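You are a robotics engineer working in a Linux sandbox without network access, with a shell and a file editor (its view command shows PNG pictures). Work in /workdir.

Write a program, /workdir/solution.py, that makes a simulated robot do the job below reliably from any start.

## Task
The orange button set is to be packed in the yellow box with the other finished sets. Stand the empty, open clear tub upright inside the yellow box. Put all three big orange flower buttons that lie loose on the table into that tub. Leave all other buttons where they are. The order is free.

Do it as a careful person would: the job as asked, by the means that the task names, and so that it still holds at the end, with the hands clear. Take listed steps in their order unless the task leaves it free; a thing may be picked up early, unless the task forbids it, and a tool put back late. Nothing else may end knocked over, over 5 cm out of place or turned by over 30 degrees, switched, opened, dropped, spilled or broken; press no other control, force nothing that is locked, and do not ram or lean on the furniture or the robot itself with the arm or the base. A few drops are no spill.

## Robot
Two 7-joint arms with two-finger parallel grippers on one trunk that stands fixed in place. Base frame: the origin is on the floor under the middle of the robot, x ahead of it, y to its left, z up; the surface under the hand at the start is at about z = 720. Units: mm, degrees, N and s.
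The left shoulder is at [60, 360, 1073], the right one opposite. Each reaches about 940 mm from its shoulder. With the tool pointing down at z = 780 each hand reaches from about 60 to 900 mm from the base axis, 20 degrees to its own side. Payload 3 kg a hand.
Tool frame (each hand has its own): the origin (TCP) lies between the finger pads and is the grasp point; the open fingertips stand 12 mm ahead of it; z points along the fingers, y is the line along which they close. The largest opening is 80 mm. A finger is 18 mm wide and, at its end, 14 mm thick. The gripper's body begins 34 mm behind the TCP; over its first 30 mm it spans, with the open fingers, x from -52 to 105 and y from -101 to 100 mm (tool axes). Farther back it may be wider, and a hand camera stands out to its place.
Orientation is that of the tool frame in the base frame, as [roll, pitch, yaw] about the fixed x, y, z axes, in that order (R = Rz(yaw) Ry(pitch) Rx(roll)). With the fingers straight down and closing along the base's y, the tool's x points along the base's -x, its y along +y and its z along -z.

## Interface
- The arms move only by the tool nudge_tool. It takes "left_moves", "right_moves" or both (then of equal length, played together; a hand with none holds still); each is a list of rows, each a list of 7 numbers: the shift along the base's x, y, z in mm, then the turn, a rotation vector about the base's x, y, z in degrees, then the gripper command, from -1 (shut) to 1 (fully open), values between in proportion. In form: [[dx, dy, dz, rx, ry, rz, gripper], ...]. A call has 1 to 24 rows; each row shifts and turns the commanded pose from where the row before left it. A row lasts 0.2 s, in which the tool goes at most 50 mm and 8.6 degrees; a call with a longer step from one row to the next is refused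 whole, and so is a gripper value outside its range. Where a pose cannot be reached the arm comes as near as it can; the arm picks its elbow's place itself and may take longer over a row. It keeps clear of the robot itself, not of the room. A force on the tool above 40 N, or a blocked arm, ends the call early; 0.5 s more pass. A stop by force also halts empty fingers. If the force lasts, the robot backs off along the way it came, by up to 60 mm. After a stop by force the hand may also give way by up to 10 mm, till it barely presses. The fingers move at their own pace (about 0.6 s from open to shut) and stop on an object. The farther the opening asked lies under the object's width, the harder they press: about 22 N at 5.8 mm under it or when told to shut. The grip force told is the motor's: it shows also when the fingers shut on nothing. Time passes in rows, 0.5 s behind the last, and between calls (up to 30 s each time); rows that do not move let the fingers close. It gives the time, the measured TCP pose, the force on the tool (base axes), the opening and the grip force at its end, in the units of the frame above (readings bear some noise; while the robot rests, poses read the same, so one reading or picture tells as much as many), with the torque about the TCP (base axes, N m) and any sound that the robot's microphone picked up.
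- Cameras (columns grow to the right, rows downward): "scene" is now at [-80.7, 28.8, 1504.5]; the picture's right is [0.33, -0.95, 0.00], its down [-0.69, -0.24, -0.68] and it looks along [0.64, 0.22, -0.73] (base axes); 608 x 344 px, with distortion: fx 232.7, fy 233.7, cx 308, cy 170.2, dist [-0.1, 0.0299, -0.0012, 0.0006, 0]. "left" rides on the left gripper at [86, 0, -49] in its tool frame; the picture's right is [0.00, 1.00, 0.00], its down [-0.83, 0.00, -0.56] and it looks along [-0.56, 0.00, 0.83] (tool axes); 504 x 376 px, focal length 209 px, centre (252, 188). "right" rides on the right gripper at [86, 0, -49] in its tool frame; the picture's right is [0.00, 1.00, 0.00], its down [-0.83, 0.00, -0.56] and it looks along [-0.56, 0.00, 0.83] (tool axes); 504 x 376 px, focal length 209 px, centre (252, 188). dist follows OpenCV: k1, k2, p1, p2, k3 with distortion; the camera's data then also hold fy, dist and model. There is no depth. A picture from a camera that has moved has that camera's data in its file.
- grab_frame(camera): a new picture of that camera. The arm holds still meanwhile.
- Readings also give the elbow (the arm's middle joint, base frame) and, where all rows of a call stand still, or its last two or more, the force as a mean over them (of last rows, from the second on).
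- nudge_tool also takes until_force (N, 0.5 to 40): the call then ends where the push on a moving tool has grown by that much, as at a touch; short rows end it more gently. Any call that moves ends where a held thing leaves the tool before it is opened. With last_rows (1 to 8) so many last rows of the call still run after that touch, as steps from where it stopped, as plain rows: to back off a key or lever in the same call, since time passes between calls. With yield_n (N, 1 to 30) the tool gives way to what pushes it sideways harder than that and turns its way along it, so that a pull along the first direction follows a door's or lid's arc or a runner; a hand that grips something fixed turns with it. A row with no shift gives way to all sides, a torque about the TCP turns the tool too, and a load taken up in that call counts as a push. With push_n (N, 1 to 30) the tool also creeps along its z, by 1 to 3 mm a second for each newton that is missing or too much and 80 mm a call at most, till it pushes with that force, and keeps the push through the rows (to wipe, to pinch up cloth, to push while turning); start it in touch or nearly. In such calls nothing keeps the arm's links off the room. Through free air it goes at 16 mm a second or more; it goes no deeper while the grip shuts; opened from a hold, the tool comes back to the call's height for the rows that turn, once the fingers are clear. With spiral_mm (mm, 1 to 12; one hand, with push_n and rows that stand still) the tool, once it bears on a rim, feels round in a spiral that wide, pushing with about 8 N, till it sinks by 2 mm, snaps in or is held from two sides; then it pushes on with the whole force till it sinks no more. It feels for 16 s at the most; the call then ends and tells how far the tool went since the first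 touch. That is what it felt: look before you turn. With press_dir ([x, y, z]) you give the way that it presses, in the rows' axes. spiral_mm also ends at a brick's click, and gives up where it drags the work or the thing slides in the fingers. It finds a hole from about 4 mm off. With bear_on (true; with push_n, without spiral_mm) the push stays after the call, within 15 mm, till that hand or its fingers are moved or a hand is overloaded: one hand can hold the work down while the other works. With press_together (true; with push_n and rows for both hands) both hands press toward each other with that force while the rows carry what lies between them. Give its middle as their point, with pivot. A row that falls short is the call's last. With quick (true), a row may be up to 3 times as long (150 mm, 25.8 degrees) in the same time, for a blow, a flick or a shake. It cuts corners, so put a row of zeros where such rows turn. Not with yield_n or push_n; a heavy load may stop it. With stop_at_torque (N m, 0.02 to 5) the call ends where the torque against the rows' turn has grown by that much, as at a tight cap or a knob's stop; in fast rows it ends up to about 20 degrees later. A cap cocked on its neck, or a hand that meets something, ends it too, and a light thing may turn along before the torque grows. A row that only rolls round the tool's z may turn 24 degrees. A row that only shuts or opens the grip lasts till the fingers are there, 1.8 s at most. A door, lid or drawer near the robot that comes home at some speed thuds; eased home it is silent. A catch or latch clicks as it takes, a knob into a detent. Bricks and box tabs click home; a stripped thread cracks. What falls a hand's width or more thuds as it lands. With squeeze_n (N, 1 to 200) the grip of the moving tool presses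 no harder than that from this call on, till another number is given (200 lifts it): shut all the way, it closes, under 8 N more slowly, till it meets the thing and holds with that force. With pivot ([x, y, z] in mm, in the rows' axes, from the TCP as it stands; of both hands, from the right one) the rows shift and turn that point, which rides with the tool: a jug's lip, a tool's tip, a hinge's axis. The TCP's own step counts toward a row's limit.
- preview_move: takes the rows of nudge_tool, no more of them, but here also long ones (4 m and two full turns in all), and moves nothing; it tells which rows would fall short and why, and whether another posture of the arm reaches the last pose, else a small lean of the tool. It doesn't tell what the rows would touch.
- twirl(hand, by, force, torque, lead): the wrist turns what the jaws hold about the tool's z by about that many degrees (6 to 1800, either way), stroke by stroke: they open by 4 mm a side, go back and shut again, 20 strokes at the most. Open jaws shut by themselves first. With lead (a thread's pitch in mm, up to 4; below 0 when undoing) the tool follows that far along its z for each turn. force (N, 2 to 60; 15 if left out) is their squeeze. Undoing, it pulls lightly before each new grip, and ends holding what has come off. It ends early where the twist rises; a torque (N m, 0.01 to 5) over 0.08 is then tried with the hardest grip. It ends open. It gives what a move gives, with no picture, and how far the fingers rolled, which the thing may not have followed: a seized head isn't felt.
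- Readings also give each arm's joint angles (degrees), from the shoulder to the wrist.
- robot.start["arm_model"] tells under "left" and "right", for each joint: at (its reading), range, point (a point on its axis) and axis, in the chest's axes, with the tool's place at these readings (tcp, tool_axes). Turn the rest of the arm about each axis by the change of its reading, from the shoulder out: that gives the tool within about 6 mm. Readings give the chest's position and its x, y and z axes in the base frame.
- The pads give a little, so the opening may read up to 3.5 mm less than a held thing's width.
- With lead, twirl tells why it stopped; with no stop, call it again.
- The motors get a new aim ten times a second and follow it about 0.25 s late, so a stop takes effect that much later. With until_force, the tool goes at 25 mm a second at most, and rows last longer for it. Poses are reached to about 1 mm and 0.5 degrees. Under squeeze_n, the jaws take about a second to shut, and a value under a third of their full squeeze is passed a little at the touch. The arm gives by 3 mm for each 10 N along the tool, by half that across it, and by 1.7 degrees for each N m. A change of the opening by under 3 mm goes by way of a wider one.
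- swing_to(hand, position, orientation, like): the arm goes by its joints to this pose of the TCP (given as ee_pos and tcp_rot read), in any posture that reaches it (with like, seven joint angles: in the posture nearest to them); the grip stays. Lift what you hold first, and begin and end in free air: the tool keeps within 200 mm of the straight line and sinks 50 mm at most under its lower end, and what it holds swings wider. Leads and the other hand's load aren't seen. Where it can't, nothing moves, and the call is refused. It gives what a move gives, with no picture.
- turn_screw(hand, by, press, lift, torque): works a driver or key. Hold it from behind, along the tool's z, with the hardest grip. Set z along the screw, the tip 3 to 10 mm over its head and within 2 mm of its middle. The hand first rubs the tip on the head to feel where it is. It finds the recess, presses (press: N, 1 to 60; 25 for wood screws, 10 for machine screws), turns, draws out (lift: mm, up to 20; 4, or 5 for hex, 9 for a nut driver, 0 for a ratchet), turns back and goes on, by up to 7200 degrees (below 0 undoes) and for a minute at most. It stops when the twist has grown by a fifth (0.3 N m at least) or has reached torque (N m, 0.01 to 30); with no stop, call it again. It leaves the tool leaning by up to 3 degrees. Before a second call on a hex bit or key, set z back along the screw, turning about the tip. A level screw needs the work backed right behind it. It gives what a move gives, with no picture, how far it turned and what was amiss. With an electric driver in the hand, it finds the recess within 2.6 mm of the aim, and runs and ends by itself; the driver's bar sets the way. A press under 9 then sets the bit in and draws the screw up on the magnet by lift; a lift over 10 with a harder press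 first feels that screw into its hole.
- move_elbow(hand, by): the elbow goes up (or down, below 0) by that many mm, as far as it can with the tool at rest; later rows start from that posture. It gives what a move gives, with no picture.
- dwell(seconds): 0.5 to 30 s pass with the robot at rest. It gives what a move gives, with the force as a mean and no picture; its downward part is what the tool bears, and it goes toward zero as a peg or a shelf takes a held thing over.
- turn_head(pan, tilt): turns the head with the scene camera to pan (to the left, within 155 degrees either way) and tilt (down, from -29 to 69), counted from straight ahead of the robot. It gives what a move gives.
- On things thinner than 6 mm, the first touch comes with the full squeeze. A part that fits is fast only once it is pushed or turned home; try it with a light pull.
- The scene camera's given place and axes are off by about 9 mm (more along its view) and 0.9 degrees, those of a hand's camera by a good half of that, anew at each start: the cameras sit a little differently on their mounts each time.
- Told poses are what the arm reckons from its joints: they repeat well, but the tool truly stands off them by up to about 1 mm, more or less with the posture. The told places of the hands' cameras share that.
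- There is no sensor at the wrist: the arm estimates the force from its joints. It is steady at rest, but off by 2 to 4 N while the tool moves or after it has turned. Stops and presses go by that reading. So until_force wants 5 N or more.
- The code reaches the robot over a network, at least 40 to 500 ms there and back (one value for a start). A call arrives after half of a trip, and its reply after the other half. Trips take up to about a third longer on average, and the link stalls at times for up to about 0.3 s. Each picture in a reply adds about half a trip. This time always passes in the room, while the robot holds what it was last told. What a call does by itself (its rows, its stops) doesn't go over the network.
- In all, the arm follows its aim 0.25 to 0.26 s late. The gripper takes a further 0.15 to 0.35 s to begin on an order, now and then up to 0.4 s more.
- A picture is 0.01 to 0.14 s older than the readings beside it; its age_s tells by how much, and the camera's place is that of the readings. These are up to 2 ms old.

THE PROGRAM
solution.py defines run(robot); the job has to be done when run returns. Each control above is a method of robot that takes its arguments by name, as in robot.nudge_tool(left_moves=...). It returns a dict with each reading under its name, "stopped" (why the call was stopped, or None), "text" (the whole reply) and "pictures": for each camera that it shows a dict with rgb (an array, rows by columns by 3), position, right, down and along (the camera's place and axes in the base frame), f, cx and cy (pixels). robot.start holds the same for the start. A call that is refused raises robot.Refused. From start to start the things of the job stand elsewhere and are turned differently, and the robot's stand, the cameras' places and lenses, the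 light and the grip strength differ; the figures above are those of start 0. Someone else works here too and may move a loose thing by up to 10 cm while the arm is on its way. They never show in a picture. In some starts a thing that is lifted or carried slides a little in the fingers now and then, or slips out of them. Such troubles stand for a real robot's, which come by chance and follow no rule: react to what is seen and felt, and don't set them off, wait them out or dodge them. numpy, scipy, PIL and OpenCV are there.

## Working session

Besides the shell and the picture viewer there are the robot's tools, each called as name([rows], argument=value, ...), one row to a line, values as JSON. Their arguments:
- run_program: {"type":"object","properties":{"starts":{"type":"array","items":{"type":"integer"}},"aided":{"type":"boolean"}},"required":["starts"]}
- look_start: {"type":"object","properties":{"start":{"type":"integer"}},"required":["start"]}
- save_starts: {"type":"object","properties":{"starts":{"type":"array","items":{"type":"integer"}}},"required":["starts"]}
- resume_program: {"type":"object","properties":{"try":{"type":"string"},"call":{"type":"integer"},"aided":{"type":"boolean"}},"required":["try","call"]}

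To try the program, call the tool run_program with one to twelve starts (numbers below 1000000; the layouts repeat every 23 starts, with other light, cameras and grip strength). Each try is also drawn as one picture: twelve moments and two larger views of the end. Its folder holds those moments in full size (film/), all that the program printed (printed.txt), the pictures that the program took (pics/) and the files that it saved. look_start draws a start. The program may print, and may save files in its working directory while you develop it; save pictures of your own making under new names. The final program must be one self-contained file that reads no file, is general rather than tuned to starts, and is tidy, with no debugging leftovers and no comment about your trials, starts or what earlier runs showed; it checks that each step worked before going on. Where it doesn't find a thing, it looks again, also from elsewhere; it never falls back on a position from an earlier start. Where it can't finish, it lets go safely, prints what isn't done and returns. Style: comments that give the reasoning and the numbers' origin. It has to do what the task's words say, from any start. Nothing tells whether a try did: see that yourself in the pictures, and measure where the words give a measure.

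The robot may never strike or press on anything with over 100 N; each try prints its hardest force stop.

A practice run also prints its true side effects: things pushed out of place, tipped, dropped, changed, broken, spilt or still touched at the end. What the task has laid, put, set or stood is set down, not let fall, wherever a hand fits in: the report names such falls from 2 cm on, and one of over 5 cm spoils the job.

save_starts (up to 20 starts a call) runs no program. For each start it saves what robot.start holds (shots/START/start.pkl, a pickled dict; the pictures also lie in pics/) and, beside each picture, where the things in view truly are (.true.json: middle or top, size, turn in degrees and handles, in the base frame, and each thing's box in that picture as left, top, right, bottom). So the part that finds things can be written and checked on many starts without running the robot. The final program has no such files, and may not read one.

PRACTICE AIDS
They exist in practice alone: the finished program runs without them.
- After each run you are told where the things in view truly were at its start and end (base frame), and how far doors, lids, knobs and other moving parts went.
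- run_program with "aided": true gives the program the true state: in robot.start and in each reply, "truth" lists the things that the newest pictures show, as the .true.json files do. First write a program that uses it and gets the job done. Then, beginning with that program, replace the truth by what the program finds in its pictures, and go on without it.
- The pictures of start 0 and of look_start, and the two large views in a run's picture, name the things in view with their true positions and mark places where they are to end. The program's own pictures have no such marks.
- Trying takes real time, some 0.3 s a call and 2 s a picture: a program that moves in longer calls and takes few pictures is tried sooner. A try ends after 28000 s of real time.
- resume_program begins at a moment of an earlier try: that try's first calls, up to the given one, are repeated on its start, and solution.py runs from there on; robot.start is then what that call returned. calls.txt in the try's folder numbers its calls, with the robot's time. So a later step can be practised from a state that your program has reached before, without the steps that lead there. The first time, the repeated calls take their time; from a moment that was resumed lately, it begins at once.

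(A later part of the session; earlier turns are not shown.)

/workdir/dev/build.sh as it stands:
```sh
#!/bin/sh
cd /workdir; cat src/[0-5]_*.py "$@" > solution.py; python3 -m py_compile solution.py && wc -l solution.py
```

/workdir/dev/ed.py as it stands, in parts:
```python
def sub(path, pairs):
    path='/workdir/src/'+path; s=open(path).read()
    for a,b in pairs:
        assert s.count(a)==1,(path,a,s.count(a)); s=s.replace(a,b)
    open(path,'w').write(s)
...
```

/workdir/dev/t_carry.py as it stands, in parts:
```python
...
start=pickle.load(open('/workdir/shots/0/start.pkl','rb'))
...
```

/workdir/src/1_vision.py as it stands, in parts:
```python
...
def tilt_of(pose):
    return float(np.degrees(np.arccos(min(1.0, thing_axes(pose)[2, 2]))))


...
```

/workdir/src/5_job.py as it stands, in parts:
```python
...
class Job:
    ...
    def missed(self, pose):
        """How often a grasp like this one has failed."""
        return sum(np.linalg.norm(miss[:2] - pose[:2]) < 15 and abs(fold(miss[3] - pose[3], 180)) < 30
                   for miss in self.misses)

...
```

```bash
cd /workdir; sed -n 330,600p src/5_job.py; cat src/9_dev.py src/9_drop.py; cat dev/ed.py dev/nt.sh dev/t_carry.py
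```

```text
        # A big flower is 18 to 19 across, and the pads give by up to 3.5.
        if not 14.5 < hand.width < 22:
            hand.grip(BUTTON_OPENING)
            raise Trouble("the fingers did not get hold of a button")
        self.misses.pop()
        hand.load = block((-9, 9), (-9, 9), (FINGERTIP, FINGERTIP))

    def put_button(self, hand):
        """Carry the button low to the tub, aim anew from above its rim, and set it on the floor."""
        def aim():
            pose = self.release_pose(hand, slack=8.0)[0]
            if pose is None:
                raise Trouble("the tub is out of this hand's reach")
            return pose

        for _ in range(4):
            pose, before = aim(), self.tub
            above = raised(pose, max(0.0, rim_height(self.tub, TUB) + 7 + FINGERTIP - pose[2]))
            hand.move(raised(hand.pose, max(0.0, TABLE + 47 + FINGERTIP - hand.pose[2])))
            self.go(hand, above)
            view = hand.look()
            if not self.see_tub([view], before):
                view = self.look_from(hand, hand.view_pose(before, 240, hand.pose[3], 15))
                if not self.see_tub([view], before):
                    raise Trouble("the tub is no longer where it was seen")
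            elif not has_moved(before, self.tub, 6):
                break
        else:
            raise Trouble("the tub could not be aimed at")
        pose = aim()
        hand.move(raised(pose, hand.pose[2] - pose[2]))
        if hand.feel_to(pose, 4) > 10:
            raise Trouble("the fingers met something above the tub's floor")
        hand.grip(26.0)
        hand.move(raised(hand.pose, 60), stride=20.0)

    def pack_button(self):
        plans = [self.plan_pick(button, self.views, self.hands.values()) for button in self.loose]
        if None in plans and self.shifts < 2 and not self.set_down:
            # The tub may be what is in the way, or stand where the hand that gets the button can't go.
            return self.shift_tub()
        self.loose = [button for button, plan in zip(self.loose, plans) if plan is not None]
        if not self.loose:
            return None
        plans = [plan for plan in plans if plan is not None]
        easiest = min(range(len(plans)), key=lambda k: plans[k].cost)
        button, plan = self.loose.pop(easiest), plans[easiest]
        before = self.packed
        self.pick_button(button, plan.hand, plan.pose)
        self.put_button(plan.hand)
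        if self.in_box(self.tub):
            self.packed += 1
        if not self.inspect_tub(self.tub) or self.packed <= before:
            raise Trouble("the button is not to be seen in the tub")

    # ------------------------------------------------------------ the tub

    def plan_carry(self, hand, goals):
        """The grip and the goal (of those given) for carrying the tub with this hand, or None.

        The deepest pinch that keeps the hand off the box is best, as it outlasts a slide. A short
        wall leaves the fingers more room in the box, so a long one is for an awkward tub only.
        """
        def fits(pose):
            matrix, solids = tool_frame(pose), self.solids(tub=False)
            return (hand.suits(pose) and clearance(carried(matrix, BODY), solids) > 1
                    and not meets_wall(carried(matrix, fingers(WALL_OPENING)), solids))

        options = []
        for wall, flip, depth in itertools.product((0, 90, 180, 270), (1, -1), (8, 6, 4, 2, 0, -2, -4)):
            grip = tub_grip(wall, flip, depth)
            start = hand.pose_of(thing_frame(self.tub) @ grip)
            for goal in goals if fits(start) else []:
                finish = hand.pose_of(thing_frame(goal) @ grip)
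                if fits(finish):
                    cost = (3 * (wall % 180) - 40 * depth + 300 * self.missed(start) + 0.3 * abs(start[3] - finish[3])
                            + sum(0.3 * abs(hand.twist(pose)) + 0.25 * hand.stretch(pose) for pose in (start, finish)))
                    options.append((cost, grip, goal))
        return min(options, key=lambda option: option[0])[1:] if options else None

    def pick_tub(self, hand, grip):
        """Aim anew from just above the wall and pinch it. Returns False if the tub has been moved."""
        before = self.tub
        hand.opening = WALL_OPENING
        self.go(hand, backed_off(hand.pose_of(thing_frame(before) @ grip), 58))
        if not self.see_tub([hand.look()], before) or has_moved(before, self.tub, 6):
            return False
        # One view tells height and lean less well than the two before it.
        self.tub = np.r_[self.tub[:2], before[2], self.tub[3], before[4:]]
        pose = hand.pose_of(thing_frame(self.tub) @ grip)
        self.misses.append(pose)
        hand.move(backed_off(pose, 32))
        if hand.feel_to(pose, 3) > 4:
            raise Trouble("the fingers met something above the tub's wall")
        hand.grip(0.0, squeeze_n=200.0)
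        if not 1.0 < hand.width < 8.0:
            hand.grip(WALL_OPENING)
            raise Trouble("the fingers did not get hold of the tub's wall")
        self.misses.pop()
        self.grip, self.set_down = grip, False
        # The tub sags by up to 4 and may slide, so it is reckoned to hang 9 lower than it should.
        hand.load = carried(np.linalg.inv(grip), outline(TUB, raised(np.zeros(6), -9))[0][0])
        # 20 clears the bags and buttons on the table, and a slip from there does no harm.
        hand.move(raised(hand.pose, 20), stride=10.0)
        return True

    def held_pose(self, hand):
        matrix = tool_frame(hand.pose) @ np.linalg.inv(self.grip)
        return np.r_[matrix[:3, 3], Rotation.from_matrix(matrix[:3, :3]).as_euler("ZYX", degrees=True)]

    def check_grip(self, hand, view):
        """Correct the grip where the view shows that the tub has slid, by over the fit's noise of 7."""
        expected = self.held_pose(hand)
        fit = refine(TUB, [view], expected, range(6), (5.0, 3.0, 1.5, 1.0))
        if fit.score > CLEAR_MATCH and np.abs(fit.pose - expected).max() > 7:
            self.grip = np.linalg.inv(thing_frame(fit.pose)) @ tool_frame(hand.pose)
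        return fit, expected

    def setting_pose(self, hand, goal):
        """The hand's pose that sets the tub at goal, and how far its body has to stay above that."""
        pose, extra = hand.pose_of(thing_frame(goal) @ self.grip), 0
        while clearance(carried(tool_frame(raised(pose, extra)), BODY), self.solids(tub=False)) < 1:
            extra += 1
        return raised(pose, extra), extra

    def let_go_of_tub(self, hand, goal):
        """Lower the tub to goal or to a touch, part the fingers a little and draw them off its wall."""
        pose = self.setting_pose(hand, goal)[0]
        hand.move(raised(pose, hand.pose[2] - pose[2]))
        # On the table whatever stops the tub also bears it; in the box it may hang on the wall.
        if hand.feel_to(pose, 8) > 10 and self.in_box(goal):
            hand.move(raised(pose, BOX.rings[0][3]), stride=15.0)
            raise Trouble("the tub met something on its way down")
        hand.grip(14.0)
        self.grip, self.tub = None, goal
        hand.move(backed_off(hand.pose, 33), stride=5.0)
        hand.move(raised(hand.pose, 40))

    def stand_on_table(self, hand, goal):
        self.go(hand, raised(hand.pose_of(thing_frame(goal) @ self.grip), 20))
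        self.check_grip(hand, hand.look())
        self.let_go_of_tub(hand, goal)

    def shift_tub(self):
        """Move the tub to a bare patch that both hands reach."""
        place = self.bare_place()
        goals = [np.r_[place, heading, 0, 0] for heading in range(0, 360, 30)]
        for hand in self.hands_for(self.tub):
            plan = self.plan_carry(hand, goals)
            if plan is not None:
                break
        else:
            raise Trouble("no hand can take hold of the tub")
        if self.pick_tub(hand, plan[0]):
            self.shifts += 1
            self.stand_on_table(hand, plan[1])
        if not self.inspect_tub(self.tub):
            raise Trouble("the tub is no longer where it was seen")

    def box_goals(self):
        """Poses for letting go of the tub 3 above the pile, lengthwise in the box, either way round.

        With the held end 3 degrees up, the hand's body clears the box's rim by 8 more.
        """
        across = unit(self.box[3] + 90)
        place = self.box[:2] + PILE_SHIFT * np.sign(across @ self.uphill) * across[:2]
        return [np.r_[place, PILE + 3 + 0.5 * abs(pitch), self.box[3] + turn, pitch, 0]
                for turn in (0, 180) for pitch in (0, -3, 3)]

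    def stand_tub_in_box(self):
        """Carry the tub over the box with the left hand, on whose side it is, aim anew and lower it."""
        hand = self.hands["left"]
        plan = self.plan_carry(hand, self.box_goals())
        if plan is None:
            self.placings += 1
            return self.shift_tub()
        if not self.pick_tub(hand, plan[0]):
            if not self.inspect_tub(self.tub):
                raise Trouble("the tub is no longer where it was seen")
            return None
        goal = plan[1]
        # travel keeps the tub low till it comes near the box, and ends above the rim.
        self.go(hand, hand.pose_of(thing_frame(goal) @ self.grip))
        view = hand.look()
        self.check_grip(hand, view)
        if not self.box_is_there(view):
            raise Trouble("the box is no longer where it was seen")
        if self.setting_pose(hand, goal)[1] > 10:
            raise Trouble("the tub has slid too far in the fingers")
        self.let_go_of_tub(hand, goal)
        self.set_down = True
        self.placings += 1
        if not self.inspect_tub(goal):
            raise Trouble("the tub is not to be seen in the box")
        return None

    # ------------------------------------------------------------ the whole

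    def undone(self):
        """What is still to do, in words."""
        parts = []
        if self.packed < BUTTONS:
            parts.append(f"{BUTTONS - self.packed} of the {BUTTONS} orange buttons not seen in the tub")
        if self.tub is None or not self.in_box(self.tub):
            parts.append("tub not in the box")
        elif tilt_of(self.tub) > UPRIGHT:
            parts.append(f"tub leans by {tilt_of(self.tub):.0f} degrees")
        elif not self.set_down:
            parts.append("tub fell into the box")
        return parts

    def free_hands(self):
        """Set whatever is held on a bare patch of the table, and lift the hands clear."""
        for hand in self.hands.values():
            if hand.load is not None and self.grip is not None:
                self.stand_on_table(hand, np.r_[self.bare_place(), self.held_pose(hand)[3], 0, 0])
            elif hand.load is not None:
                pose = np.r_[self.bare_place()[:2], TABLE + FINGERTIP + 1, hand.pose[3], 0, 0]
                self.go(hand, raised(pose, 46))
                hand.feel_to(pose, 4)
                hand.grip(BUTTON_OPENING)
        self.grip = None
        for hand in self.hands.values():
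            # 190 clears even a tub that has slipped onto the box's rim.
            if hand.pose[2] < TABLE + 180:
                hand.move(raised(hand.pose, TABLE + 190 - hand.pose[2]), stride=25.0)

    def work(self):
        troubles, fresh, thorough = 0, False, False
        for _ in range(4 * MOST_TROUBLES):
            try:
                if not fresh:
                    self.free_hands()
                    self.survey(thorough)
                    fresh = True
                elif not self.undone():
                    break
                elif self.packed < BUTTONS and self.loose:
                    self.pack_button()
                elif self.packed < BUTTONS and not thorough:
                    fresh, thorough = False, True
                elif self.placings < 3 and (not self.set_down or tilt_of(self.tub) > UPRIGHT):
                    self.stand_tub_in_box()
                else:
                    break
            except Trouble as trouble:
                print("Looking again, as", trouble)
                troubles, thorough, fresh = troubles + 1, not fresh, False
                if troubles == MOST_TROUBLES:
                    break

    def withdraw(self):
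        """End with both hands empty and at rest; a second and third go follow a slip or a stop."""
        for _ in range(3):
            try:
                self.free_hands()
                for hand in self.hands.values():
                    hand.retire(self.solids())
                return
            except Trouble as trouble:
                print("Withdrawing again, as", trouble)


def run(robot):
    job = Job(robot)
    job.work()
    job.withdraw()
    print("Not done: " + "; ".join(job.undone()) if job.undone() else "Done.")


# ---- development hooks
import pickle, traceback, sys
np.set_printoptions(suppress=True, precision=1, linewidth=200)
LOG = []; NOTES = open("notes.txt", "w"); NOW = {"t": 0, "truth": []}
def note(*a): print(f"{NOW['t']:6.1f}", *a, file=NOTES, flush=True)
def _truth(name): return [(t["centre"], fold(t["yaw"] + 90, 180), t["tilt"], t["foot_top_z"]) for t in NOW["truth"] if t["name"].startswith(name) and "centre" in t]
def _look(self):
    r = self.robot.grab_frame(camera=self.side); p = r["pictures"][self.side]; NOW["truth"] = r.get("truth", [])
    f = sys._getframe(1); tag = f.f_code.co_name
    if tag == "look_from": tag = f.f_back.f_code.co_name.replace("tub_views", "inspect_tub")
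    LOG.append(dict(tag=tag, side=self.side, pic=p, truth=r.get("truth"), mount=self.mount, width=self.width, pose=self.pose, t=NOW["t"]))
    note("  look", len(LOG) - 1, tag, self.side, *(("T tub", _truth("sorting tub"), "B", [t[0] for t in _truth("20 mm")]) if NOW["truth"] and tag not in ("take_views", "calibrate_cameras") else ()))
    return View(p, self.mount, self.width)
Hand.look = _look
_read0 = Hand._read
def _read(self, reply):
    _read0(self, reply); NOW["t"] = reply["t"]
    note("     ", self.side, self.pose, "w", self.width, "q", np.round(self.joints).astype(int), (reply["stopped"] or "")[:60], [k + ":" + str(v) for k, v in reply.items() if "sound" in k or "heard" in k] or "")
Hand._read = _read
def _wrap(cls, name, show):
    f = getattr(cls, name)
    def g(self, *a, **k):
        if not name.startswith(("see", "check", "box_is", "plan")): note(">", name)
        try: r = f(self, *a, **k)
        except Trouble as e: note("!", name, e); raise
        if show: note("<", name, *show(self, r))
        return r
    setattr(cls, name, g)
_wrap(Job, "survey", lambda s, r: ("box", s.box, "stock", s.stock, "loose", np.array(s.loose)[..., :2].tolist() and np.array(s.loose)[:, :2].ravel(), "up", s.uphill))
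_wrap(Job, "calibrate_cameras", lambda s, r: [h.mount for h in s.hands.values()])
_wrap(Job, "see_tub", lambda s, r: (r, s.tub, "tilt", s.tub is not None and round(tilt_of(s.tub), 1), NOW.get("fits")))
_wrap(Job, "see_box", lambda s, r: (r, s.box, _truth("yellow box")[:1]))
_wrap(Job, "inspect_tub", lambda s, r: (r, "packed", s.packed, s.slot))
_wrap(Job, "check_grip", lambda s, r: (r,))
_wrap(Job, "box_is_there", lambda s, r: (r,))
_wrap(Job, "plan_pick", lambda s, r: (r and (round(r.cost), r.hand.side, r.pose),))
_wrap(Job, "plan_carry", lambda s, r: (r and (r[0][:3, 3], r[1]),))
for n in ("pick_button", "put_button", "pick_tub", "let_go_of_tub", "shift_tub", "stand_tub_in_box", "free_hands"): _wrap(Job, n, None)
_fits0 = Job.table_fits; _bfits0 = Job.box_fits
def _fits(self, *a):
    r = _fits0(self, *a); NOW["fits"] = [round(f.score, 2) for f in r[:3]]; return r
def _bfits(self, *a):
    r = _bfits0(self, *a); NOW["fits"] += ["box"] + sorted([round(f.score, 2) for f in r])[::-1][:4]; return r
Job.table_fits = _fits; Job.box_fits = _bfits
MOST_TROUBLES = 7
_run0 = run
def run(robot):
    try: _run0(robot)
    except Exception: print(traceback.format_exc()[-1500:])
    print("t", NOW["t"], "pics", len(LOG))
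    pickle.dump(LOG, open("log.pkl", "wb"))
# ---- practice: let the tub go on its way, to try the recovery
_move0 = Hand.move
DROP = {"armed": True}
def _move(self, *path, **k):
    f = sys._getframe(1)
    if DROP["armed"] and f.f_code.co_name == "travel" and f.f_back.f_back.f_code.co_name == "stand_tub_in_box" and self.load is not None:
        DROP["armed"] = False
        D = [230, 190, 160, 130, 100, 70, 40, 10][int(self.robot.start["left_ee_pos"][0] * 10) % 8]
        rows, poses = self._rows(path, 49.0)
        k0 = next(i for i, p in enumerate(poses) if np.linalg.norm(p[:2] - poses[-1][:2]) < D)
        for r in rows[max(0, k0 - 1):]: r[6] = -0.6
        rows = rows[:k0 + 2]
        for a in range(0, len(rows), 24): self._read(self.robot.nudge_tool(left_moves=rows[a:a + 24]))
        print("practice drop at", D, poses[k0]); self.grip(0.0)
        raise Trouble("practice drop")
    return _move0(self, *path, **k)
Hand.move = _move
def sub(path, pairs):
    path='/workdir/src/'+path; s=open(path).read()
    for a,b in pairs:
        assert s.count(a)==1,(path,a,s.count(a)); s=s.replace(a,b)
    open(path,'w').write(s)
def cut(path,a,b,new):
    path='/workdir/src/'+path; s=open(path).read(); i=s.index(a); j=s.index(b,i); open(path,'w').write(s[:i]+new+s[j:])
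#!/bin/sh
# notes around a pattern: nt.sh run pattern before after [max]
grep -B$3 -A$4 -m${5:-9} "$2" /workdir/runs/$1/notes.txt | sed 's/\.0\([],]\)/\1/g; s/  */ /g; s/ q \[[^]]*\]//' | cut -c1-190
from load import *
import types, time
np.set_printoptions(suppress=True, precision=1)
g=source('0_head','1_vision','2_calib','3_outline','4_hand','5_job'); globals().update(g)
start=pickle.load(open('/workdir/shots/0/start.pkl','rb'))
job=Job(types.SimpleNamespace(start=start)); h=job.hands['left']
def go(name,box,tub,up=1):
    job.box=np.r_[box[:2],720,box[2],0,0]; job.tub=np.array(tub,float); job.uphill=np.array([0,up,0.]); t=time.time()
    p=job.plan_carry(h,job.box_goals())
    if p is None: 
        q=[job.plan_carry(x,[np.r_[420,-20,720,k,0,0] for k in range(0,360,30)]) for x in job.hands.values()]
        print(name,None,[x and x[0][:3,3] for x in q],round(time.time()-t,1)); return
    print(name,p[0][:3,3],p[1],'start',h.pose_of(thing_frame(job.tub)@p[0]),'end',h.pose_of(thing_frame(p[1])@p[0]),round(time.time()-t,1))
go('0',(642,171,4),(369,-98,720,99,0,0)); go('3',(590,170,4),(362,68,720,-19,0,0),-1); go('8',(718,154,3),(370,-137,720,-3,0,0)); go('9',(668,104,3),(545,-214,720,-39,0,0))
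go('13',(618,204,3),(257,5,720,-27,0,0)); go('14',(645,124,3),(282,-161,720,69,0,0),-1)
go('beside',(671,176,2),(660,72,720,1,0,0)); go('lean12',(668,154,3),(654,144.4,735.4,4,-2.5,13.7)); go('lean16',(618,204,3),(612.6,195,735,3.3,.4,12.6)); go('rim',(668,154,3),(611,89.4,803,162.7,0,0))
go('inbox',(668,154,3),(668,167,736,3,1,-2)); go('inboxflip',(668,154,3),(668,141,736,3,1,2),-1); go('inbox low',(668,154,3),(700,160,730,3,8,5))
```

```bash
cd /workdir/dev; python3 - <<'E'
from ed import *
sub('5_job.py',[("""                    cost = (3 * (wall % 180) - 40 * depth + 300 * self.missed(start) + 0.3 * abs(start[3] - finish[3])
                            + sum(""","""                    cost = (3 * (wall % 180) - 40 * depth + 4 * tilt_of(goal) + 300 * self.missed(start)
                            + 0.3 * abs(start[3] - finish[3])
                            + sum(""")])
E
python3 t_carry.py; cd ..; dev/build.sh src/9_dev.py src/9_drop.py; ls runs | tail -3
```

```text
0 [50.7  0.  32.1] [641.1 184.  741.5 184.   -3.    0. ] start [ 361.1  -47.9  752.1 -171.     0.    -9. ] end [592.2 180.6 776.2 -86.    0.   -6. ] 0.1
3 [-50.7   0.   32.1] [590.9 157.  741.5   4.    3.    0. ] start [ 314.    84.5  752.1 -109.     0.    -9. ] end [542.  153.6 776.2 -86.    0.   -6. ] 0.1
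8 [-50.7   0.   32.1] [717.3 167.  741.5   3.    3.    0. ] start [ 319.3 -134.3  752.1  -93.     0.    -9. ] end [668.4 164.4 776.2 -87.    0.   -6. ] 0.2
9 [-50.7   0.   32.1] [667.3 117.  741.5   3.    3.    0. ] start [ 505.6 -182.1  752.1 -129.     0.    -9. ] end [618.4 114.4 776.2 -87.    0.   -6. ] 0.1
13 [-50.7   0.   32.1] [617.3 217.  741.5   3.    3.    0. ] start [ 211.8   28.   752.1 -117.    -0.    -9. ] end [568.4 214.4 776.2 -87.    0.   -6. ] 0.2
14 [50.7  0.  32.1] [645.7 111.  741.5 183.   -3.    0. ] start [ 300.2 -113.6  752.1 -201.     0.    -9. ] end [596.7 108.5 776.2 -87.    0.   -6. ] 0.1
beside None [array([ -0. , -36.7,  38. ]), array([ -0. , -36.7,  38. ])] 0.2
lean12 None [array([ 0. , 36.1, 34.1]), array([ 0. , 36.1, 34.1])] 0.3
lean16 None [array([ 0., 37., 40.]), None] 0.1
rim [50.7  0.  32.1] [667.3 167.  741.5 183.   -3.    0. ] start [ 562.5  104.5  835.1 -107.3    0.    -9. ] end [618.4 164.4 776.2 -87.    0.   -6. ] 0.2
inbox [-52.3   0.   42. ] [667.3 167.  740.    3.    0.    0. ] start [616.4 165.8 778.9 -87.   -2.   -8. ] end [615.1 164.2 782.  -87.    0.   -9. ] 0.0
inboxflip [-52.3   0.   42. ] [668.7 141.  740.    3.    0.    0. ] start [616.6 136.8 778.9 -87.    2.   -8. ] end [616.4 138.3 782.  -87.    0.   -9. ] 0.0
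inbox low [-51.7   0.   38. ] [667.3 167.  740.    3.    0.    0. ] start [654.3 154.3 774.7 -87.7   5.   -1. ] end [615.7 164.3 778.  -87.    0.   -9. ] 0.0
1349 solution.py
022_start1
022_start2
022_start3
```

run_program(starts=[4,12,16,18,21,14], aided=true)

```text
start 4: the program ran to its end; ended at 387 s after 213 calls; force stops 0; side effects: none; picture: runs/023_start4/film.png
truly, at the start (base frame, mm): sorting tub middle [422.0, -212.0, 740.0], turned -72.0 degrees; yellow box top [671.0, 176.0, 722.0], turned -88.0 degrees; 20 mm spare flower button middle [744.0, -253.0, 722.0], turned 0.0 degrees; 20 mm spare flower button middle [435.0, 119.0, 722.0], turned -12.0 degrees; 20 mm spare flower button middle [449.0, -358.0, 722.0], turned -32.0 degrees; 12.5 mm button middle [616.0, -343.0, 722.0], turned -50.0 degrees; 12.5 mm button middle [621.0, -384.0, 722.0], turned -70.0 degrees; 18 mm spare button middle [530.0, -240.0, 722.0], turned -90.0 degrees; 12.5 mm button middle [642.0, -362.0, 722.0], turned -90.0 degrees; 12.5 mm flower button middle [637.0, -437.0, 728.0], turned -12.0 degrees; 15 mm flower button middle [651.0, -434.0, 733.0], turned -57.0 degrees; 12.5 mm domed button middle [643.0, -448.0, 727.0], turned 167.0 degrees; 12.5 mm domed button middle [654.0, -454.0, 730.0], turned 135.0 degrees; 15 mm button middle [648.0, -476.0, 730.0], turned 48.0 degrees; 15 mm button middle [681.0, -436.0, 730.0], turned 103.0 degrees; 15 mm flower button middle [668.0, -463.0, 733.0], turned -81.0 degrees
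truly, at the end (base frame, mm): sorting tub middle [675.0, 196.0, 754.0], turned -90.0 degrees; yellow box top [674.0, 182.0, 722.0], turned -91.0 degrees; 20 mm spare flower button middle [683.0, 224.0, 744.0], turned 1.0 degrees; 20 mm spare flower button middle [662.0, 214.0, 736.0], turned 91.0 degrees; 20 mm spare flower button middle [663.0, 195.0, 737.0], turned -28.0 degrees; 15 mm domed button middle [635.0, -489.0, 727.0], turned -26.0 degrees; 15 mm button middle [648.0, -476.0, 730.0], turned 48.0 degrees; 12.5 mm button middle [621.0, -384.0, 722.0], turned -70.0 degrees; 15 mm flower button middle [681.0, -477.0, 731.0], turned -61.0 degrees; mixed button tub middle [693.0, -467.0, 745.0], turned -93.0 degrees; mixed button tub lid middle [697.0, -463.0, 723.0], turned -93.0 degrees; 18 mm spare button middle [530.0, -240.0, 722.0], turned -90.0 degrees; 15 mm domed button middle [737.0, -454.0, 729.0], turned 10.0 degrees; 12 mm button middle [617.0, 210.0, 724.0], turned -100.0 degrees; 12 mm button middle [627.0, 210.0, 729.0], turned -67.0 degrees; 12 mm button middle [609.0, 201.0, 725.0], turned -74.0 degrees
practice drop at 100 [604.8 105.9 852.5 -85.5   0.   -6.5]
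Looking again, as practice drop
Looking again, as a button is no longer where it was seen
Not done: 1 of the 3 orange buttons not seen in the tub
t 386.7 pics 67

start 12: the program ran to its end; ended at 355 s after 179 calls; force stops 0; side effects: none; picture: runs/023_start12/film.png
truly, at the start (base frame, mm): sorting tub middle [421.0, -4.0, 740.0], turned -42.0 degrees; yellow box top [668.0, 154.0, 722.0], turned -87.0 degrees; 20 mm spare flower button middle [418.0, -159.0, 722.0], turned 168.0 degrees; 20 mm spare flower button middle [422.0, 140.0, 722.0], turned -70.0 degrees; 20 mm spare flower button middle [505.0, -169.0, 722.0], turned -55.0 degrees; 18 mm spare button middle [480.0, -240.0, 722.0], turned -90.0 degrees; yellow box middle [668.0, 154.0, 761.0], turned -87.0 degrees; 12 mm button middle [611.0, 175.0, 724.0], turned -68.0 degrees; 12 mm button middle [622.0, 169.0, 729.0], turned -60.0 degrees; 12 mm button middle [630.0, 179.0, 727.0], turned -53.0 degrees; 12 mm button middle [603.0, 165.0, 724.0], turned -81.0 degrees; 12 mm button middle [641.0, 182.0, 725.0], turned -75.0 degrees; 12 mm button middle [626.0, 155.0, 729.0], turned -75.0 degrees; unzipped bag middle [649.0, -227.0, 721.0], its own corners [[669.0, -182.0, 721.0], [617.0, -189.0, 720.0], [628.0, -266.0, 721.0], [679.0, -259.0, 721.0]], 100% lying open; 12 mm button middle [603.0, 153.0, 724.0], turned -69.0 degrees; 12 mm button middle [614.0, 158.0, 724.0], turned -89.0 degrees
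truly, at the end (base frame, mm): sorting tub middle [670.0, 164.0, 754.0], turned -88.0 degrees; yellow box top [668.0, 151.0, 722.0], turned -87.0 degrees; 20 mm spare flower button middle [644.0, 158.0, 737.0], turned -174.0 degrees; 20 mm spare flower button middle [679.0, 150.0, 738.0], turned -29.0 degrees; 20 mm spare flower button middle [656.0, 142.0, 737.0], turned -61.0 degrees; 15 mm domed button middle [585.0, -489.0, 727.0], turned -26.0 degrees; 15 mm button middle [598.0, -476.0, 730.0], turned 48.0 degrees; 15 mm domed button middle [599.0, -488.0, 729.0], turned 84.0 degrees; 15 mm flower button middle [601.0, -434.0, 733.0], turned -57.0 degrees; 12.5 mm domed button middle [593.0, -448.0, 727.0], turned 167.0 degrees; 12.5 mm domed button middle [604.0, -454.0, 730.0], turned 135.0 degrees; 15 mm flower button middle [615.0, -474.0, 730.0], turned 102.0 degrees; 15 mm flower button middle [618.0, -463.0, 733.0], turned -81.0 degrees; 12.5 mm button middle [610.0, -443.0, 729.0], turned -85.0 degrees; 12.5 mm button middle [571.0, -384.0, 722.0], turned -70.0 degrees; 12.5 mm button middle [631.0, -459.0, 733.0], turned 28.0 degrees
Looking again, as a button is no longer where it was seen
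practice drop at 10 [618.6 165.2 853.  -87.4   0.   -6. ]
Looking again, as practice drop
Looking again, as the box is no longer where it was seen
Done.
t 355.1 pics 51

start 16: the program ran to its end; ended at 341 s after 187 calls; force stops 0; side effects: sorting tub was dropped, not set down; picture: runs/023_start16/film.png
truly, at the start (base frame, mm): sorting tub middle [434.0, -12.0, 740.0], turned -171.0 degrees; yellow box top [618.0, 204.0, 722.0], turned -87.0 degrees; 20 mm spare flower button middle [457.0, -330.0, 722.0], turned -3.0 degrees; yellow box middle [618.0, 204.0, 761.0], turned -87.0 degrees; 12 mm button middle [576.0, 206.0, 729.0], turned -75.0 degrees; silver button bag middle [611.0, 193.0, 732.0], its own corners [[660.0, 185.0, 731.0], [640.0, 231.0, 744.0], [569.0, 203.0, 736.0], [588.0, 157.0, 724.0]], 100% lying open; 12 mm button middle [572.0, 219.0, 729.0], turned -60.0 degrees; 12 mm button middle [563.0, 195.0, 724.0], turned -64.0 degrees; 12 mm button middle [553.0, 203.0, 724.0], turned -69.0 degrees; grey button bag middle [588.0, 202.0, 727.0], its own corners [[599.0, 250.0, 724.0], [550.0, 233.0, 732.0], [575.0, 160.0, 727.0], [624.0, 176.0, 722.0]], 100% lying open; 12 mm button middle [564.0, 208.0, 724.0], turned -89.0 degrees; pink button bag middle [576.0, 200.0, 724.0], its own corners [[557.0, 246.0, 725.0], [527.0, 203.0, 727.0], [590.0, 158.0, 723.0], [620.0, 201.0, 723.0]], 100% lying open; 12 mm domed button middle [619.0, 202.0, 732.0], turned -78.0 degrees; 12 mm button middle [553.0, 215.0, 724.0], turned -81.0 degrees; 12 mm button middle [561.0, 225.0, 724.0], turned -68.0 degrees; empty zip bag middle [568.0, 81.0, 723.0], its own corners [[545.0, 125.0, 720.0], [519.0, 80.0, 721.0], [587.0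, 41.0, 723.0], [613.0, 86.0, 723.0]], 100% lying open
truly, at the end (base frame, mm): sorting tub middle [617.0, 203.0, 754.0], turned 97.0 degrees; yellow box top [618.0, 204.0, 722.0], turned -87.0 degrees; 20 mm spare flower button middle [608.0, 213.0, 739.0], turned -85.0 degrees; 20 mm spare flower button middle [607.0, 183.0, 735.0], turned 150.0 degrees; 20 mm spare flower button middle [629.0, 205.0, 738.0], turned 55.0 degrees; 15 mm domed button middle [535.0, -439.0, 727.0], turned -26.0 degrees; 12.5 mm flower button middle [555.0, -447.0, 730.0], turned 52.0 degrees; 15 mm button middle [548.0, -426.0, 730.0], turned 48.0 degrees; 15 mm domed button middle [549.0, -438.0, 729.0], turned 84.0 degrees; 15 mm flower button middle [565.0, -424.0, 730.0], turned 102.0 degrees; 12.5 mm domed button middle [554.0, -404.0, 730.0], turned 135.0 degrees; 15 mm flower button middle [568.0, -413.0, 733.0], turned -81.0 degrees; 12.5 mm domed button middle [543.0, -398.0, 727.0], turned 167.0 degrees; 15 mm flower button middle [551.0, -384.0, 733.0], turned -57.0 degrees; 12.5 mm domed button middle [590.0, -445.0, 734.0], turned -161.0 degrees; mixed button tub middle [593.0, -417.0, 745.0], turned -93.0 degrees
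Looking again, as the fingers did not get hold of a button
practice drop at 10 [666.8 219.7 853.  -87.6  -0.    6. ]
Looking again, as practice drop
Looking again, as no hand can take hold of the tub
Looking again, as no hand can take hold of the tub
Looking again, as no hand can take hold of the tub
Looking again, as no hand can take hold of the tub
Looking again, as the clear tub was not found standing
Not done: 1 of the 3 orange buttons not seen in the tub; tub not in the box
t 340.6 pics 62

start 18: the program ran to its end; ended at 567 s after 293 calls; force stops 1, the hardest at 40 N; side effects: sorting tub tipped; sorting tub was dropped, not set down; picture: runs/023_start18/film.png
truly, at the start (base frame, mm): sorting tub middle [378.0, -9.0, 740.0], turned -153.0 degrees; yellow box top [668.0, 154.0, 722.0], turned -87.0 degrees; 20 mm spare flower button middle [699.0, -284.0, 722.0], turned 163.0 degrees; 20 mm spare flower button middle [545.0, -96.0, 722.0], turned 89.0 degrees; 20 mm spare flower button middle [589.0, -170.0, 722.0], turned 46.0 degrees; yellow box middle [668.0, 154.0, 761.0], turned -87.0 degrees; 12 mm button middle [695.0, 175.0, 734.0], turned -62.0 degrees; 12 mm domed button middle [669.0, 152.0, 732.0], turned -78.0 degrees; silver button bag middle [661.0, 143.0, 732.0], its own corners [[710.0, 135.0, 731.0], [690.0, 181.0, 744.0], [619.0, 153.0, 736.0], [638.0, 107.0, 724.0]], 100% lying open; 12 mm button middle [689.0, 165.0, 732.0], turned -63.0 degrees; 12 mm button middle [706.0, 170.0, 735.0], turned -72.0 degrees; 12 mm domed button middle [659.0, 148.0, 732.0], turned -78.0 degrees; 12 mm button middle [701.0, 160.0, 733.0], turned -76.0 degrees; 12 mm domed button middle [679.0, 144.0, 731.0], turned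 -74.0 degrees; 12 mm button middle [634.0, 165.0, 729.0], turned -59.0 degrees; orange button bag middle [658.0, 167.0, 728.0], its own corners [[706.0, 160.0, 722.0], [685.0, 207.0, 726.0], [615.0, 175.0, 734.0], [636.0, 128.0, 729.0]], 100% lying open
truly, at the end (base frame, mm): sorting tub middle [631.0, 126.0, 764.0], turned -100.0 degrees; yellow box top [668.0, 154.0, 722.0], turned -87.0 degrees; 15 mm domed button middle [585.0, -489.0, 727.0], turned -26.0 degrees; 15 mm button middle [598.0, -476.0, 730.0], turned 48.0 degrees; 15 mm domed button middle [599.0, -488.0, 729.0], turned 84.0 degrees; 15 mm flower button middle [601.0, -434.0, 733.0], turned -57.0 degrees; 12.5 mm domed button middle [593.0, -448.0, 727.0], turned 167.0 degrees; 12.5 mm domed button middle [604.0, -454.0, 730.0], turned 135.0 degrees; 15 mm flower button middle [618.0, -463.0, 733.0], turned -81.0 degrees; 12.5 mm button middle [571.0, -384.0, 722.0], turned -70.0 degrees; 15 mm flower button middle [631.0, -477.0, 731.0], turned -61.0 degrees; mixed button tub middle [643.0, -467.0, 745.0], turned -93.0 degrees; 15 mm button middle [631.0, -436.0, 730.0], turned 103.0 degrees; 15 mm button middle [641.0, -448.0, 732.0], turned -117.0 degrees; 12.5 mm button middle [566.0, -343.0, 722.0], turned -50.0 degrees; 12.5 mm button middle [592.0, -362.0, 722.0], turned -90.0 degrees
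Looking again, as the fingers did not get hold of a button
practice drop at 70 [572.7 127.6 852.5 -99.2   0.   -6.6]
Looking again, as practice drop
Looking again, as the clear tub was not found standing
Looking again, as the clear tub was not found standing
Looking again, as the clear tub was not found standing
Looking again, as the clear tub was not found standing
Looking again, as the clear tub was not found standing
Not done: tub not in the box
t 566.9 pics 114

start 21: the program ran to its end; ended at 210 s after 113 calls; force stops 1, the hardest at 40 N; side effects: none; picture: runs/023_start21/film.png
truly, at the start (base frame, mm): sorting tub middle [390.0, -198.0, 740.0], turned 8.0 degrees; yellow box top [668.0, 154.0, 722.0], turned -87.0 degrees; 20 mm spare flower button middle [661.0, -107.0, 722.0], turned 180.0 degrees; 20 mm spare flower button middle [453.0, -111.0, 722.0], turned 139.0 degrees; yellow box middle [668.0, 154.0, 761.0], turned -87.0 degrees; silver button bag middle [661.0, 143.0, 732.0], its own corners [[710.0, 135.0, 731.0], [690.0, 181.0, 744.0], [619.0, 153.0, 736.0], [638.0, 107.0, 724.0]], 100% lying open; 12 mm button middle [626.0, 155.0, 729.0], turned -75.0 degrees; 12 mm domed button middle [659.0, 148.0, 732.0], turned -78.0 degrees; 12 mm button middle [637.0, 152.0, 729.0], turned -74.0 degrees; 12 mm button middle [622.0, 169.0, 729.0], turned -60.0 degrees; 12 mm button middle [634.0, 165.0, 729.0], turned -59.0 degrees; 12 mm domed button middle [669.0, 152.0, 732.0], turned -78.0 degrees; 12 mm domed button middle [657.0, 137.0, 729.0], turned -78.0 degrees; grey button bag middle [638.0, 152.0, 727.0], its own corners [[649.0, 200.0, 724.0], [600.0, 183.0, 732.0], [625.0, 110.0, 727.0], [674.0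, 126.0, 722.0]], 100% lying open; 12 mm button middle [648.0, 157.0, 727.0], turned -74.0 degrees; 12 mm domed button middle [668.0, 140.0, 729.0], turned -77.0 degrees
truly, at the end (base frame, mm): sorting tub middle [665.0, 167.0, 754.0], turned -87.0 degrees; yellow box top [668.0, 154.0, 722.0], turned -87.0 degrees; 20 mm spare flower button middle [675.0, 168.0, 738.0], turned 74.0 degrees; 20 mm spare flower button middle [659.0, 146.0, 738.0], turned -102.0 degrees; 20 mm spare flower button middle [653.0, 179.0, 737.0], turned -30.0 degrees; 15 mm domed button middle [585.0, -489.0, 727.0], turned -26.0 degrees; 15 mm button middle [598.0, -476.0, 730.0], turned 48.0 degrees; 15 mm flower button middle [601.0, -434.0, 733.0], turned -57.0 degrees; 12.5 mm domed button middle [604.0, -454.0, 730.0], turned 135.0 degrees; 15 mm flower button middle [615.0, -474.0, 730.0], turned 102.0 degrees; 15 mm flower button middle [618.0, -463.0, 733.0], turned -81.0 degrees; 12.5 mm button middle [610.0, -443.0, 729.0], turned -85.0 degrees; 12.5 mm button middle [571.0, -384.0, 722.0], turned -70.0 degrees; 15 mm flower button middle [631.0, -477.0, 731.0], turned -61.0 degrees; mixed button tub middle [643.0, -467.0, 745.0], turned -93.0 degrees; 12.5 mm domed button middle [640.0, -495.0, 734.0], turned -161.0 degrees
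practice drop at 160 [ 553.8   27.1  850.7 -120.5    0.    -7. ]
Looking again, as practice drop
Done.
t 209.5 pics 30

start 14: the program ran to its end; ended at 223 s after 128 calls; force stops 0; side effects: none; picture: runs/023_start14/film.png
truly, at the start (base frame, mm): sorting tub middle [282.0, -161.0, 740.0], turned 159.0 degrees; yellow box top [645.0, 124.0, 722.0], turned 93.0 degrees; 20 mm spare flower button middle [596.0, -388.0, 722.0], turned 62.0 degrees; 20 mm spare flower button middle [497.0, 38.0, 722.0], turned 133.0 degrees; 20 mm spare flower button middle [574.0, -240.0, 722.0], turned 11.0 degrees; 12 mm button middle [595.0, 123.0, 733.0], turned 104.0 degrees; yellow box middle [645.0, 124.0, 761.0], turned 93.0 degrees; green button bag middle [598.0, 124.0, 732.0], its own corners [[623.0, 82.0, 738.0], [647.0, 127.0, 729.0], [578.0, 163.0, 726.0], [554.0, 118.0, 736.0]], 100% lying open; black button bag middle [601.0, 103.0, 726.0], its own corners [[565.0, 136.0, 724.0], [556.0, 85.0, 726.0], [632.0, 71.0, 729.0], [641.0, 122.0, 727.0]], 100% lying open; mint button bag middle [603.0, 119.0, 729.0], its own corners [[580.0, 162.0, 723.0], [554.0, 118.0, 732.0], [621.0, 79.0, 734.0], [647.0, 124.0, 729.0]], 100% lying open; empty zip bag middle [618.0, -19.0, 723.0], its own corners [[595.0, 25.0, 720.0], [569.0, -20.0, 721.0], [636.0, -59.0, 723.0], [663.0, -14.0, 723.0]], 100% lying open; empty zip bag middle [612.0, -26.0, 722.0], its own corners [[566.0, -10.0, 720.0], [577.0, -61.0, 721.0], [653.0, -43.0, 723.0], [642.0, 7.0, 723.0]], 100% lying open; silver button bag middle [652.0, 136.0, 732.0], its own corners [[603.0, 145.0, 730.0], [622.0, 98.0, 743.0], [694.0, 125.0, 736.0], [676.0, 172.0, 724.0]], 100% lying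 open; orange button bag middle [655.0, 112.0, 728.0], its own corners [[607.0, 118.0, 722.0], [628.0, 71.0, 726.0], [698.0, 103.0, 734.0], [677.0, 150.0, 729.0]], 100% lying open; empty zip bag middle [638.0, -18.0, 721.0], its own corners [[641.0, 31.0, 721.0], [596.0, 7.0, 720.0], [632.0, -62.0, 721.0], [678.0, -38.0, 721.0]], 100% lying open; 18 mm spare button middle [480.0, -290.0, 722.0], turned -90.0 degrees
truly, at the end (base frame, mm): sorting tub middle [648.0, 108.0, 754.0], turned -87.0 degrees; yellow box top [645.0, 124.0, 722.0], turned 93.0 degrees; 20 mm spare flower button middle [654.0, 94.0, 737.0], turned 112.0 degrees; 20 mm spare flower button middle [637.0, 103.0, 738.0], turned -142.0 degrees; 20 mm spare flower button middle [654.0, 128.0, 739.0], turned -14.0 degrees; 15 mm flower button middle [601.0, -484.0, 733.0], turned -57.0 degrees; 12.5 mm button middle [571.0, -434.0, 722.0], turned -70.0 degrees; 12.5 mm domed button middle [593.0, -498.0, 727.0], turned 167.0 degrees; 15 mm domed button middle [585.0, -539.0, 727.0], turned -26.0 degrees; 15 mm button middle [598.0, -526.0, 730.0], turned 48.0 degrees; 12.5 mm domed button middle [604.0, -504.0, 730.0], turned 135.0 degrees; 12.5 mm button middle [566.0, -393.0, 722.0], turned -50.0 degrees; 15 mm flower button middle [619.0, -513.0, 733.0], turned -81.0 degrees; 12.5 mm button middle [592.0, -412.0, 722.0], turned -90.0 degrees; 12.5 mm button middle [631.0, -508.0, 733.0], turned 28.0 degrees; 15 mm button middle [631.0, -486.0, 730.0], turned 103.0 degrees
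practice drop at 160 [ 509.9  -23.9  817.3 -126.3    0.    -7.6]
Looking again, as practice drop
Done.
t 223.4 pics 33
```

```bash
cd /workdir; grep -n -E "^ *[0-9.]+ (>|<|!)" runs/023_start4/notes.txt | sed 's/\.0\([],]\)/\1/g; s/  */ /g' | cut -c1-170 | awk '/practice drop|stand_tub_in_box/{f=1} f' | grep -v plan_pick | head -70
```

```text
104: 122.3 > stand_tub_in_box
105: 122.3 < plan_carry (array([-50.7, 0. , 32.1]), array([670.5, 188.8, 741.5, 1.6, 3. , 0. ]))
106: 122.3 > pick_tub
110: 130.8 < see_tub True [ 421.8 -211.3 720. 17.8 0. 0. ] tilt 0.0 [0.88, 0.88, 0.4]
117: 142.6 ! stand_tub_in_box practice drop
118: 142.6 > free_hands
120: 143.9 > survey
130: 157.8 > inspect_tub
136: 169.7 < see_tub True [655.8 70.2 720. 3.5 0. 0. ] tilt 0.0 [0.87, 0.87, 0.45]
137: 169.7 < inspect_tub True packed 3 [ 8. -15. -0.]
138: 169.7 < survey box [671.2 176.3 720. 1.4 0. 0. ] stock [ 691.2 -464.7 720. -2.9 0. 0. ] loose [] up [-0. 1. 0.]
139: 169.7 > stand_tub_in_box
140: 169.7 < plan_carry None
141: 169.7 > shift_tub
142: 169.7 < plan_carry (array([ -0. , -36.4, 36. ]), array([460., -20., 720., 270., 0., 0.]))
143: 169.7 > pick_tub
146: 172.1 < see_tub True [655.6 72.4 720. 3.3 0. 0. ] tilt 0.0 [0.86, 0.86, 0.86]
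153: 182.7 < check_grip (Fit(pose=array([460.4, -16.5, 743.2, -90.2, 0.9, -0.5]), score=0.6530229384009515), array([460.4, -19.3, 740.2, -89.9, 0. , -0.1]))
154: 182.7 > let_go_of_tub
160: 191.6 > inspect_tub
163: 194.5 < see_tub True [460.6 -18. 720. 270.5 -0. -0. ] tilt 0.0 [0.91, 0.91, 0.91]
164: 194.5 < inspect_tub True packed 2 [ 8. 15. -0.]
165: 194.5 > free_hands
167: 196.6 > survey
190: 230.8 > inspect_tub
195: 242.1 < see_tub True [461.2 -17.4 720. 89.8 0. 0. ] tilt 0.0 [0.84, 0.84, 0.84]
196: 242.1 < inspect_tub True packed 2 [ -8. -15. 0.]
197: 242.1 < survey box [674.8 181.6 720. -0.6 0. 0. ] stock [ 691.9 -465.7 720. -2.5 0. 0. ] loose [492.3 -32.1] up [-0. 1. 0.]
199: 242.1 > shift_tub
200: 242.1 < plan_carry (array([50.7, 0. , 32.1]), array([380., 60., 720., 90., 0., 0.]))
201: 242.1 > pick_tub
204: 246.0 < see_tub True [458.9 -15.5 720. 90.8 0. 0. ] tilt 0.0 [0.82, 0.33, 0.32]
211: 254.4 < check_grip (Fit(pose=array([380.2, 62.2, 739.3, 90.3, -0.5, 1.3]), score=0.8126669905365906), array([380.6, 59.8, 740.8, 90.1, 0.1, -0.2]))
212: 254.4 > let_go_of_tub
218: 263.7 > inspect_tub
221: 266.5 < see_tub True [383.1 59. 720. 90.6 0. 0. ] tilt 0.0 [0.92, 0.92, 0.92]
222: 266.5 < inspect_tub True packed 2 [ -8. -15. 0.]
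224: 266.5 > pick_button
227: 270.1 ! pick_button a button is no longer where it was seen
228: 270.1 > free_hands
230: 272.2 > survey
240: 285.6 > inspect_tub
245: 294.9 < see_tub True [381.3 59.8 720. 90.4 0. 0. ] tilt 0.0 [0.9, 0.9, 0.9]
246: 294.9 < inspect_tub True packed 2 [ -8. -15. 0.]
247: 294.9 < survey box [674.1 181.4 720. -0.8 0. 0. ] stock [ 691.4 -465.3 720. -2.5 0. 0. ] loose [] up [-0. 1. 0.]
248: 294.9 > free_hands
249: 294.9 > survey
273: 333.6 > inspect_tub
278: 345.6 < see_tub True [383.9 59.1 720. 89.9 0. 0. ] tilt 0.0 [0.83, 0.83, 0.83]
279: 345.6 < inspect_tub True packed 2 [ -8. -15. 0.]
280: 345.6 < survey box [675. 181.6 720. -0.6 0. 0. ] stock [ 691.7 -465.7 720. -2.4 0. 0. ] loose [] up [-0. 1. 0.]
281: 345.6 > stand_tub_in_box
282: 345.6 < plan_carry (array([50.7, 0. , 32.1]), array([675.1, 194.6, 741.5, 179.4, -3. , 0. ]))
283: 345.6 > pick_tub
286: 352.5 < see_tub True [382.5 58.5 720. 90.2 0. 0. ] tilt 0.0 [0.86, 0.86, 0.4]
293: 362.6 < check_grip (Fit(pose=array([674.6, 195.6, 818. , 179.8, -4.6, 0.4]), score=0.7836145424040811), array([674.7, 195.1, 818.4, 179.3, -3.2, 0.3]))
294: 362.6 < box_is_there True
295: 362.6 > let_go_of_tub
301: 373.7 > inspect_tub
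306: 377.0 < see_box True [675. 180.6 720. -0.6 0. 0. ] [([674, 182, 761], -1, 0, [720, 802])]
307: 377.0 < see_tub True [676.2 194.1 733.6 179.3 0.6 3.4] tilt 3.5 [0.54, 'box', 0.87, 0.87, 0.58, 0.51]
308: 377.0 < inspect_tub True packed 2 [ -8. -15. 0.]
309: 377.0 > free_hands
```

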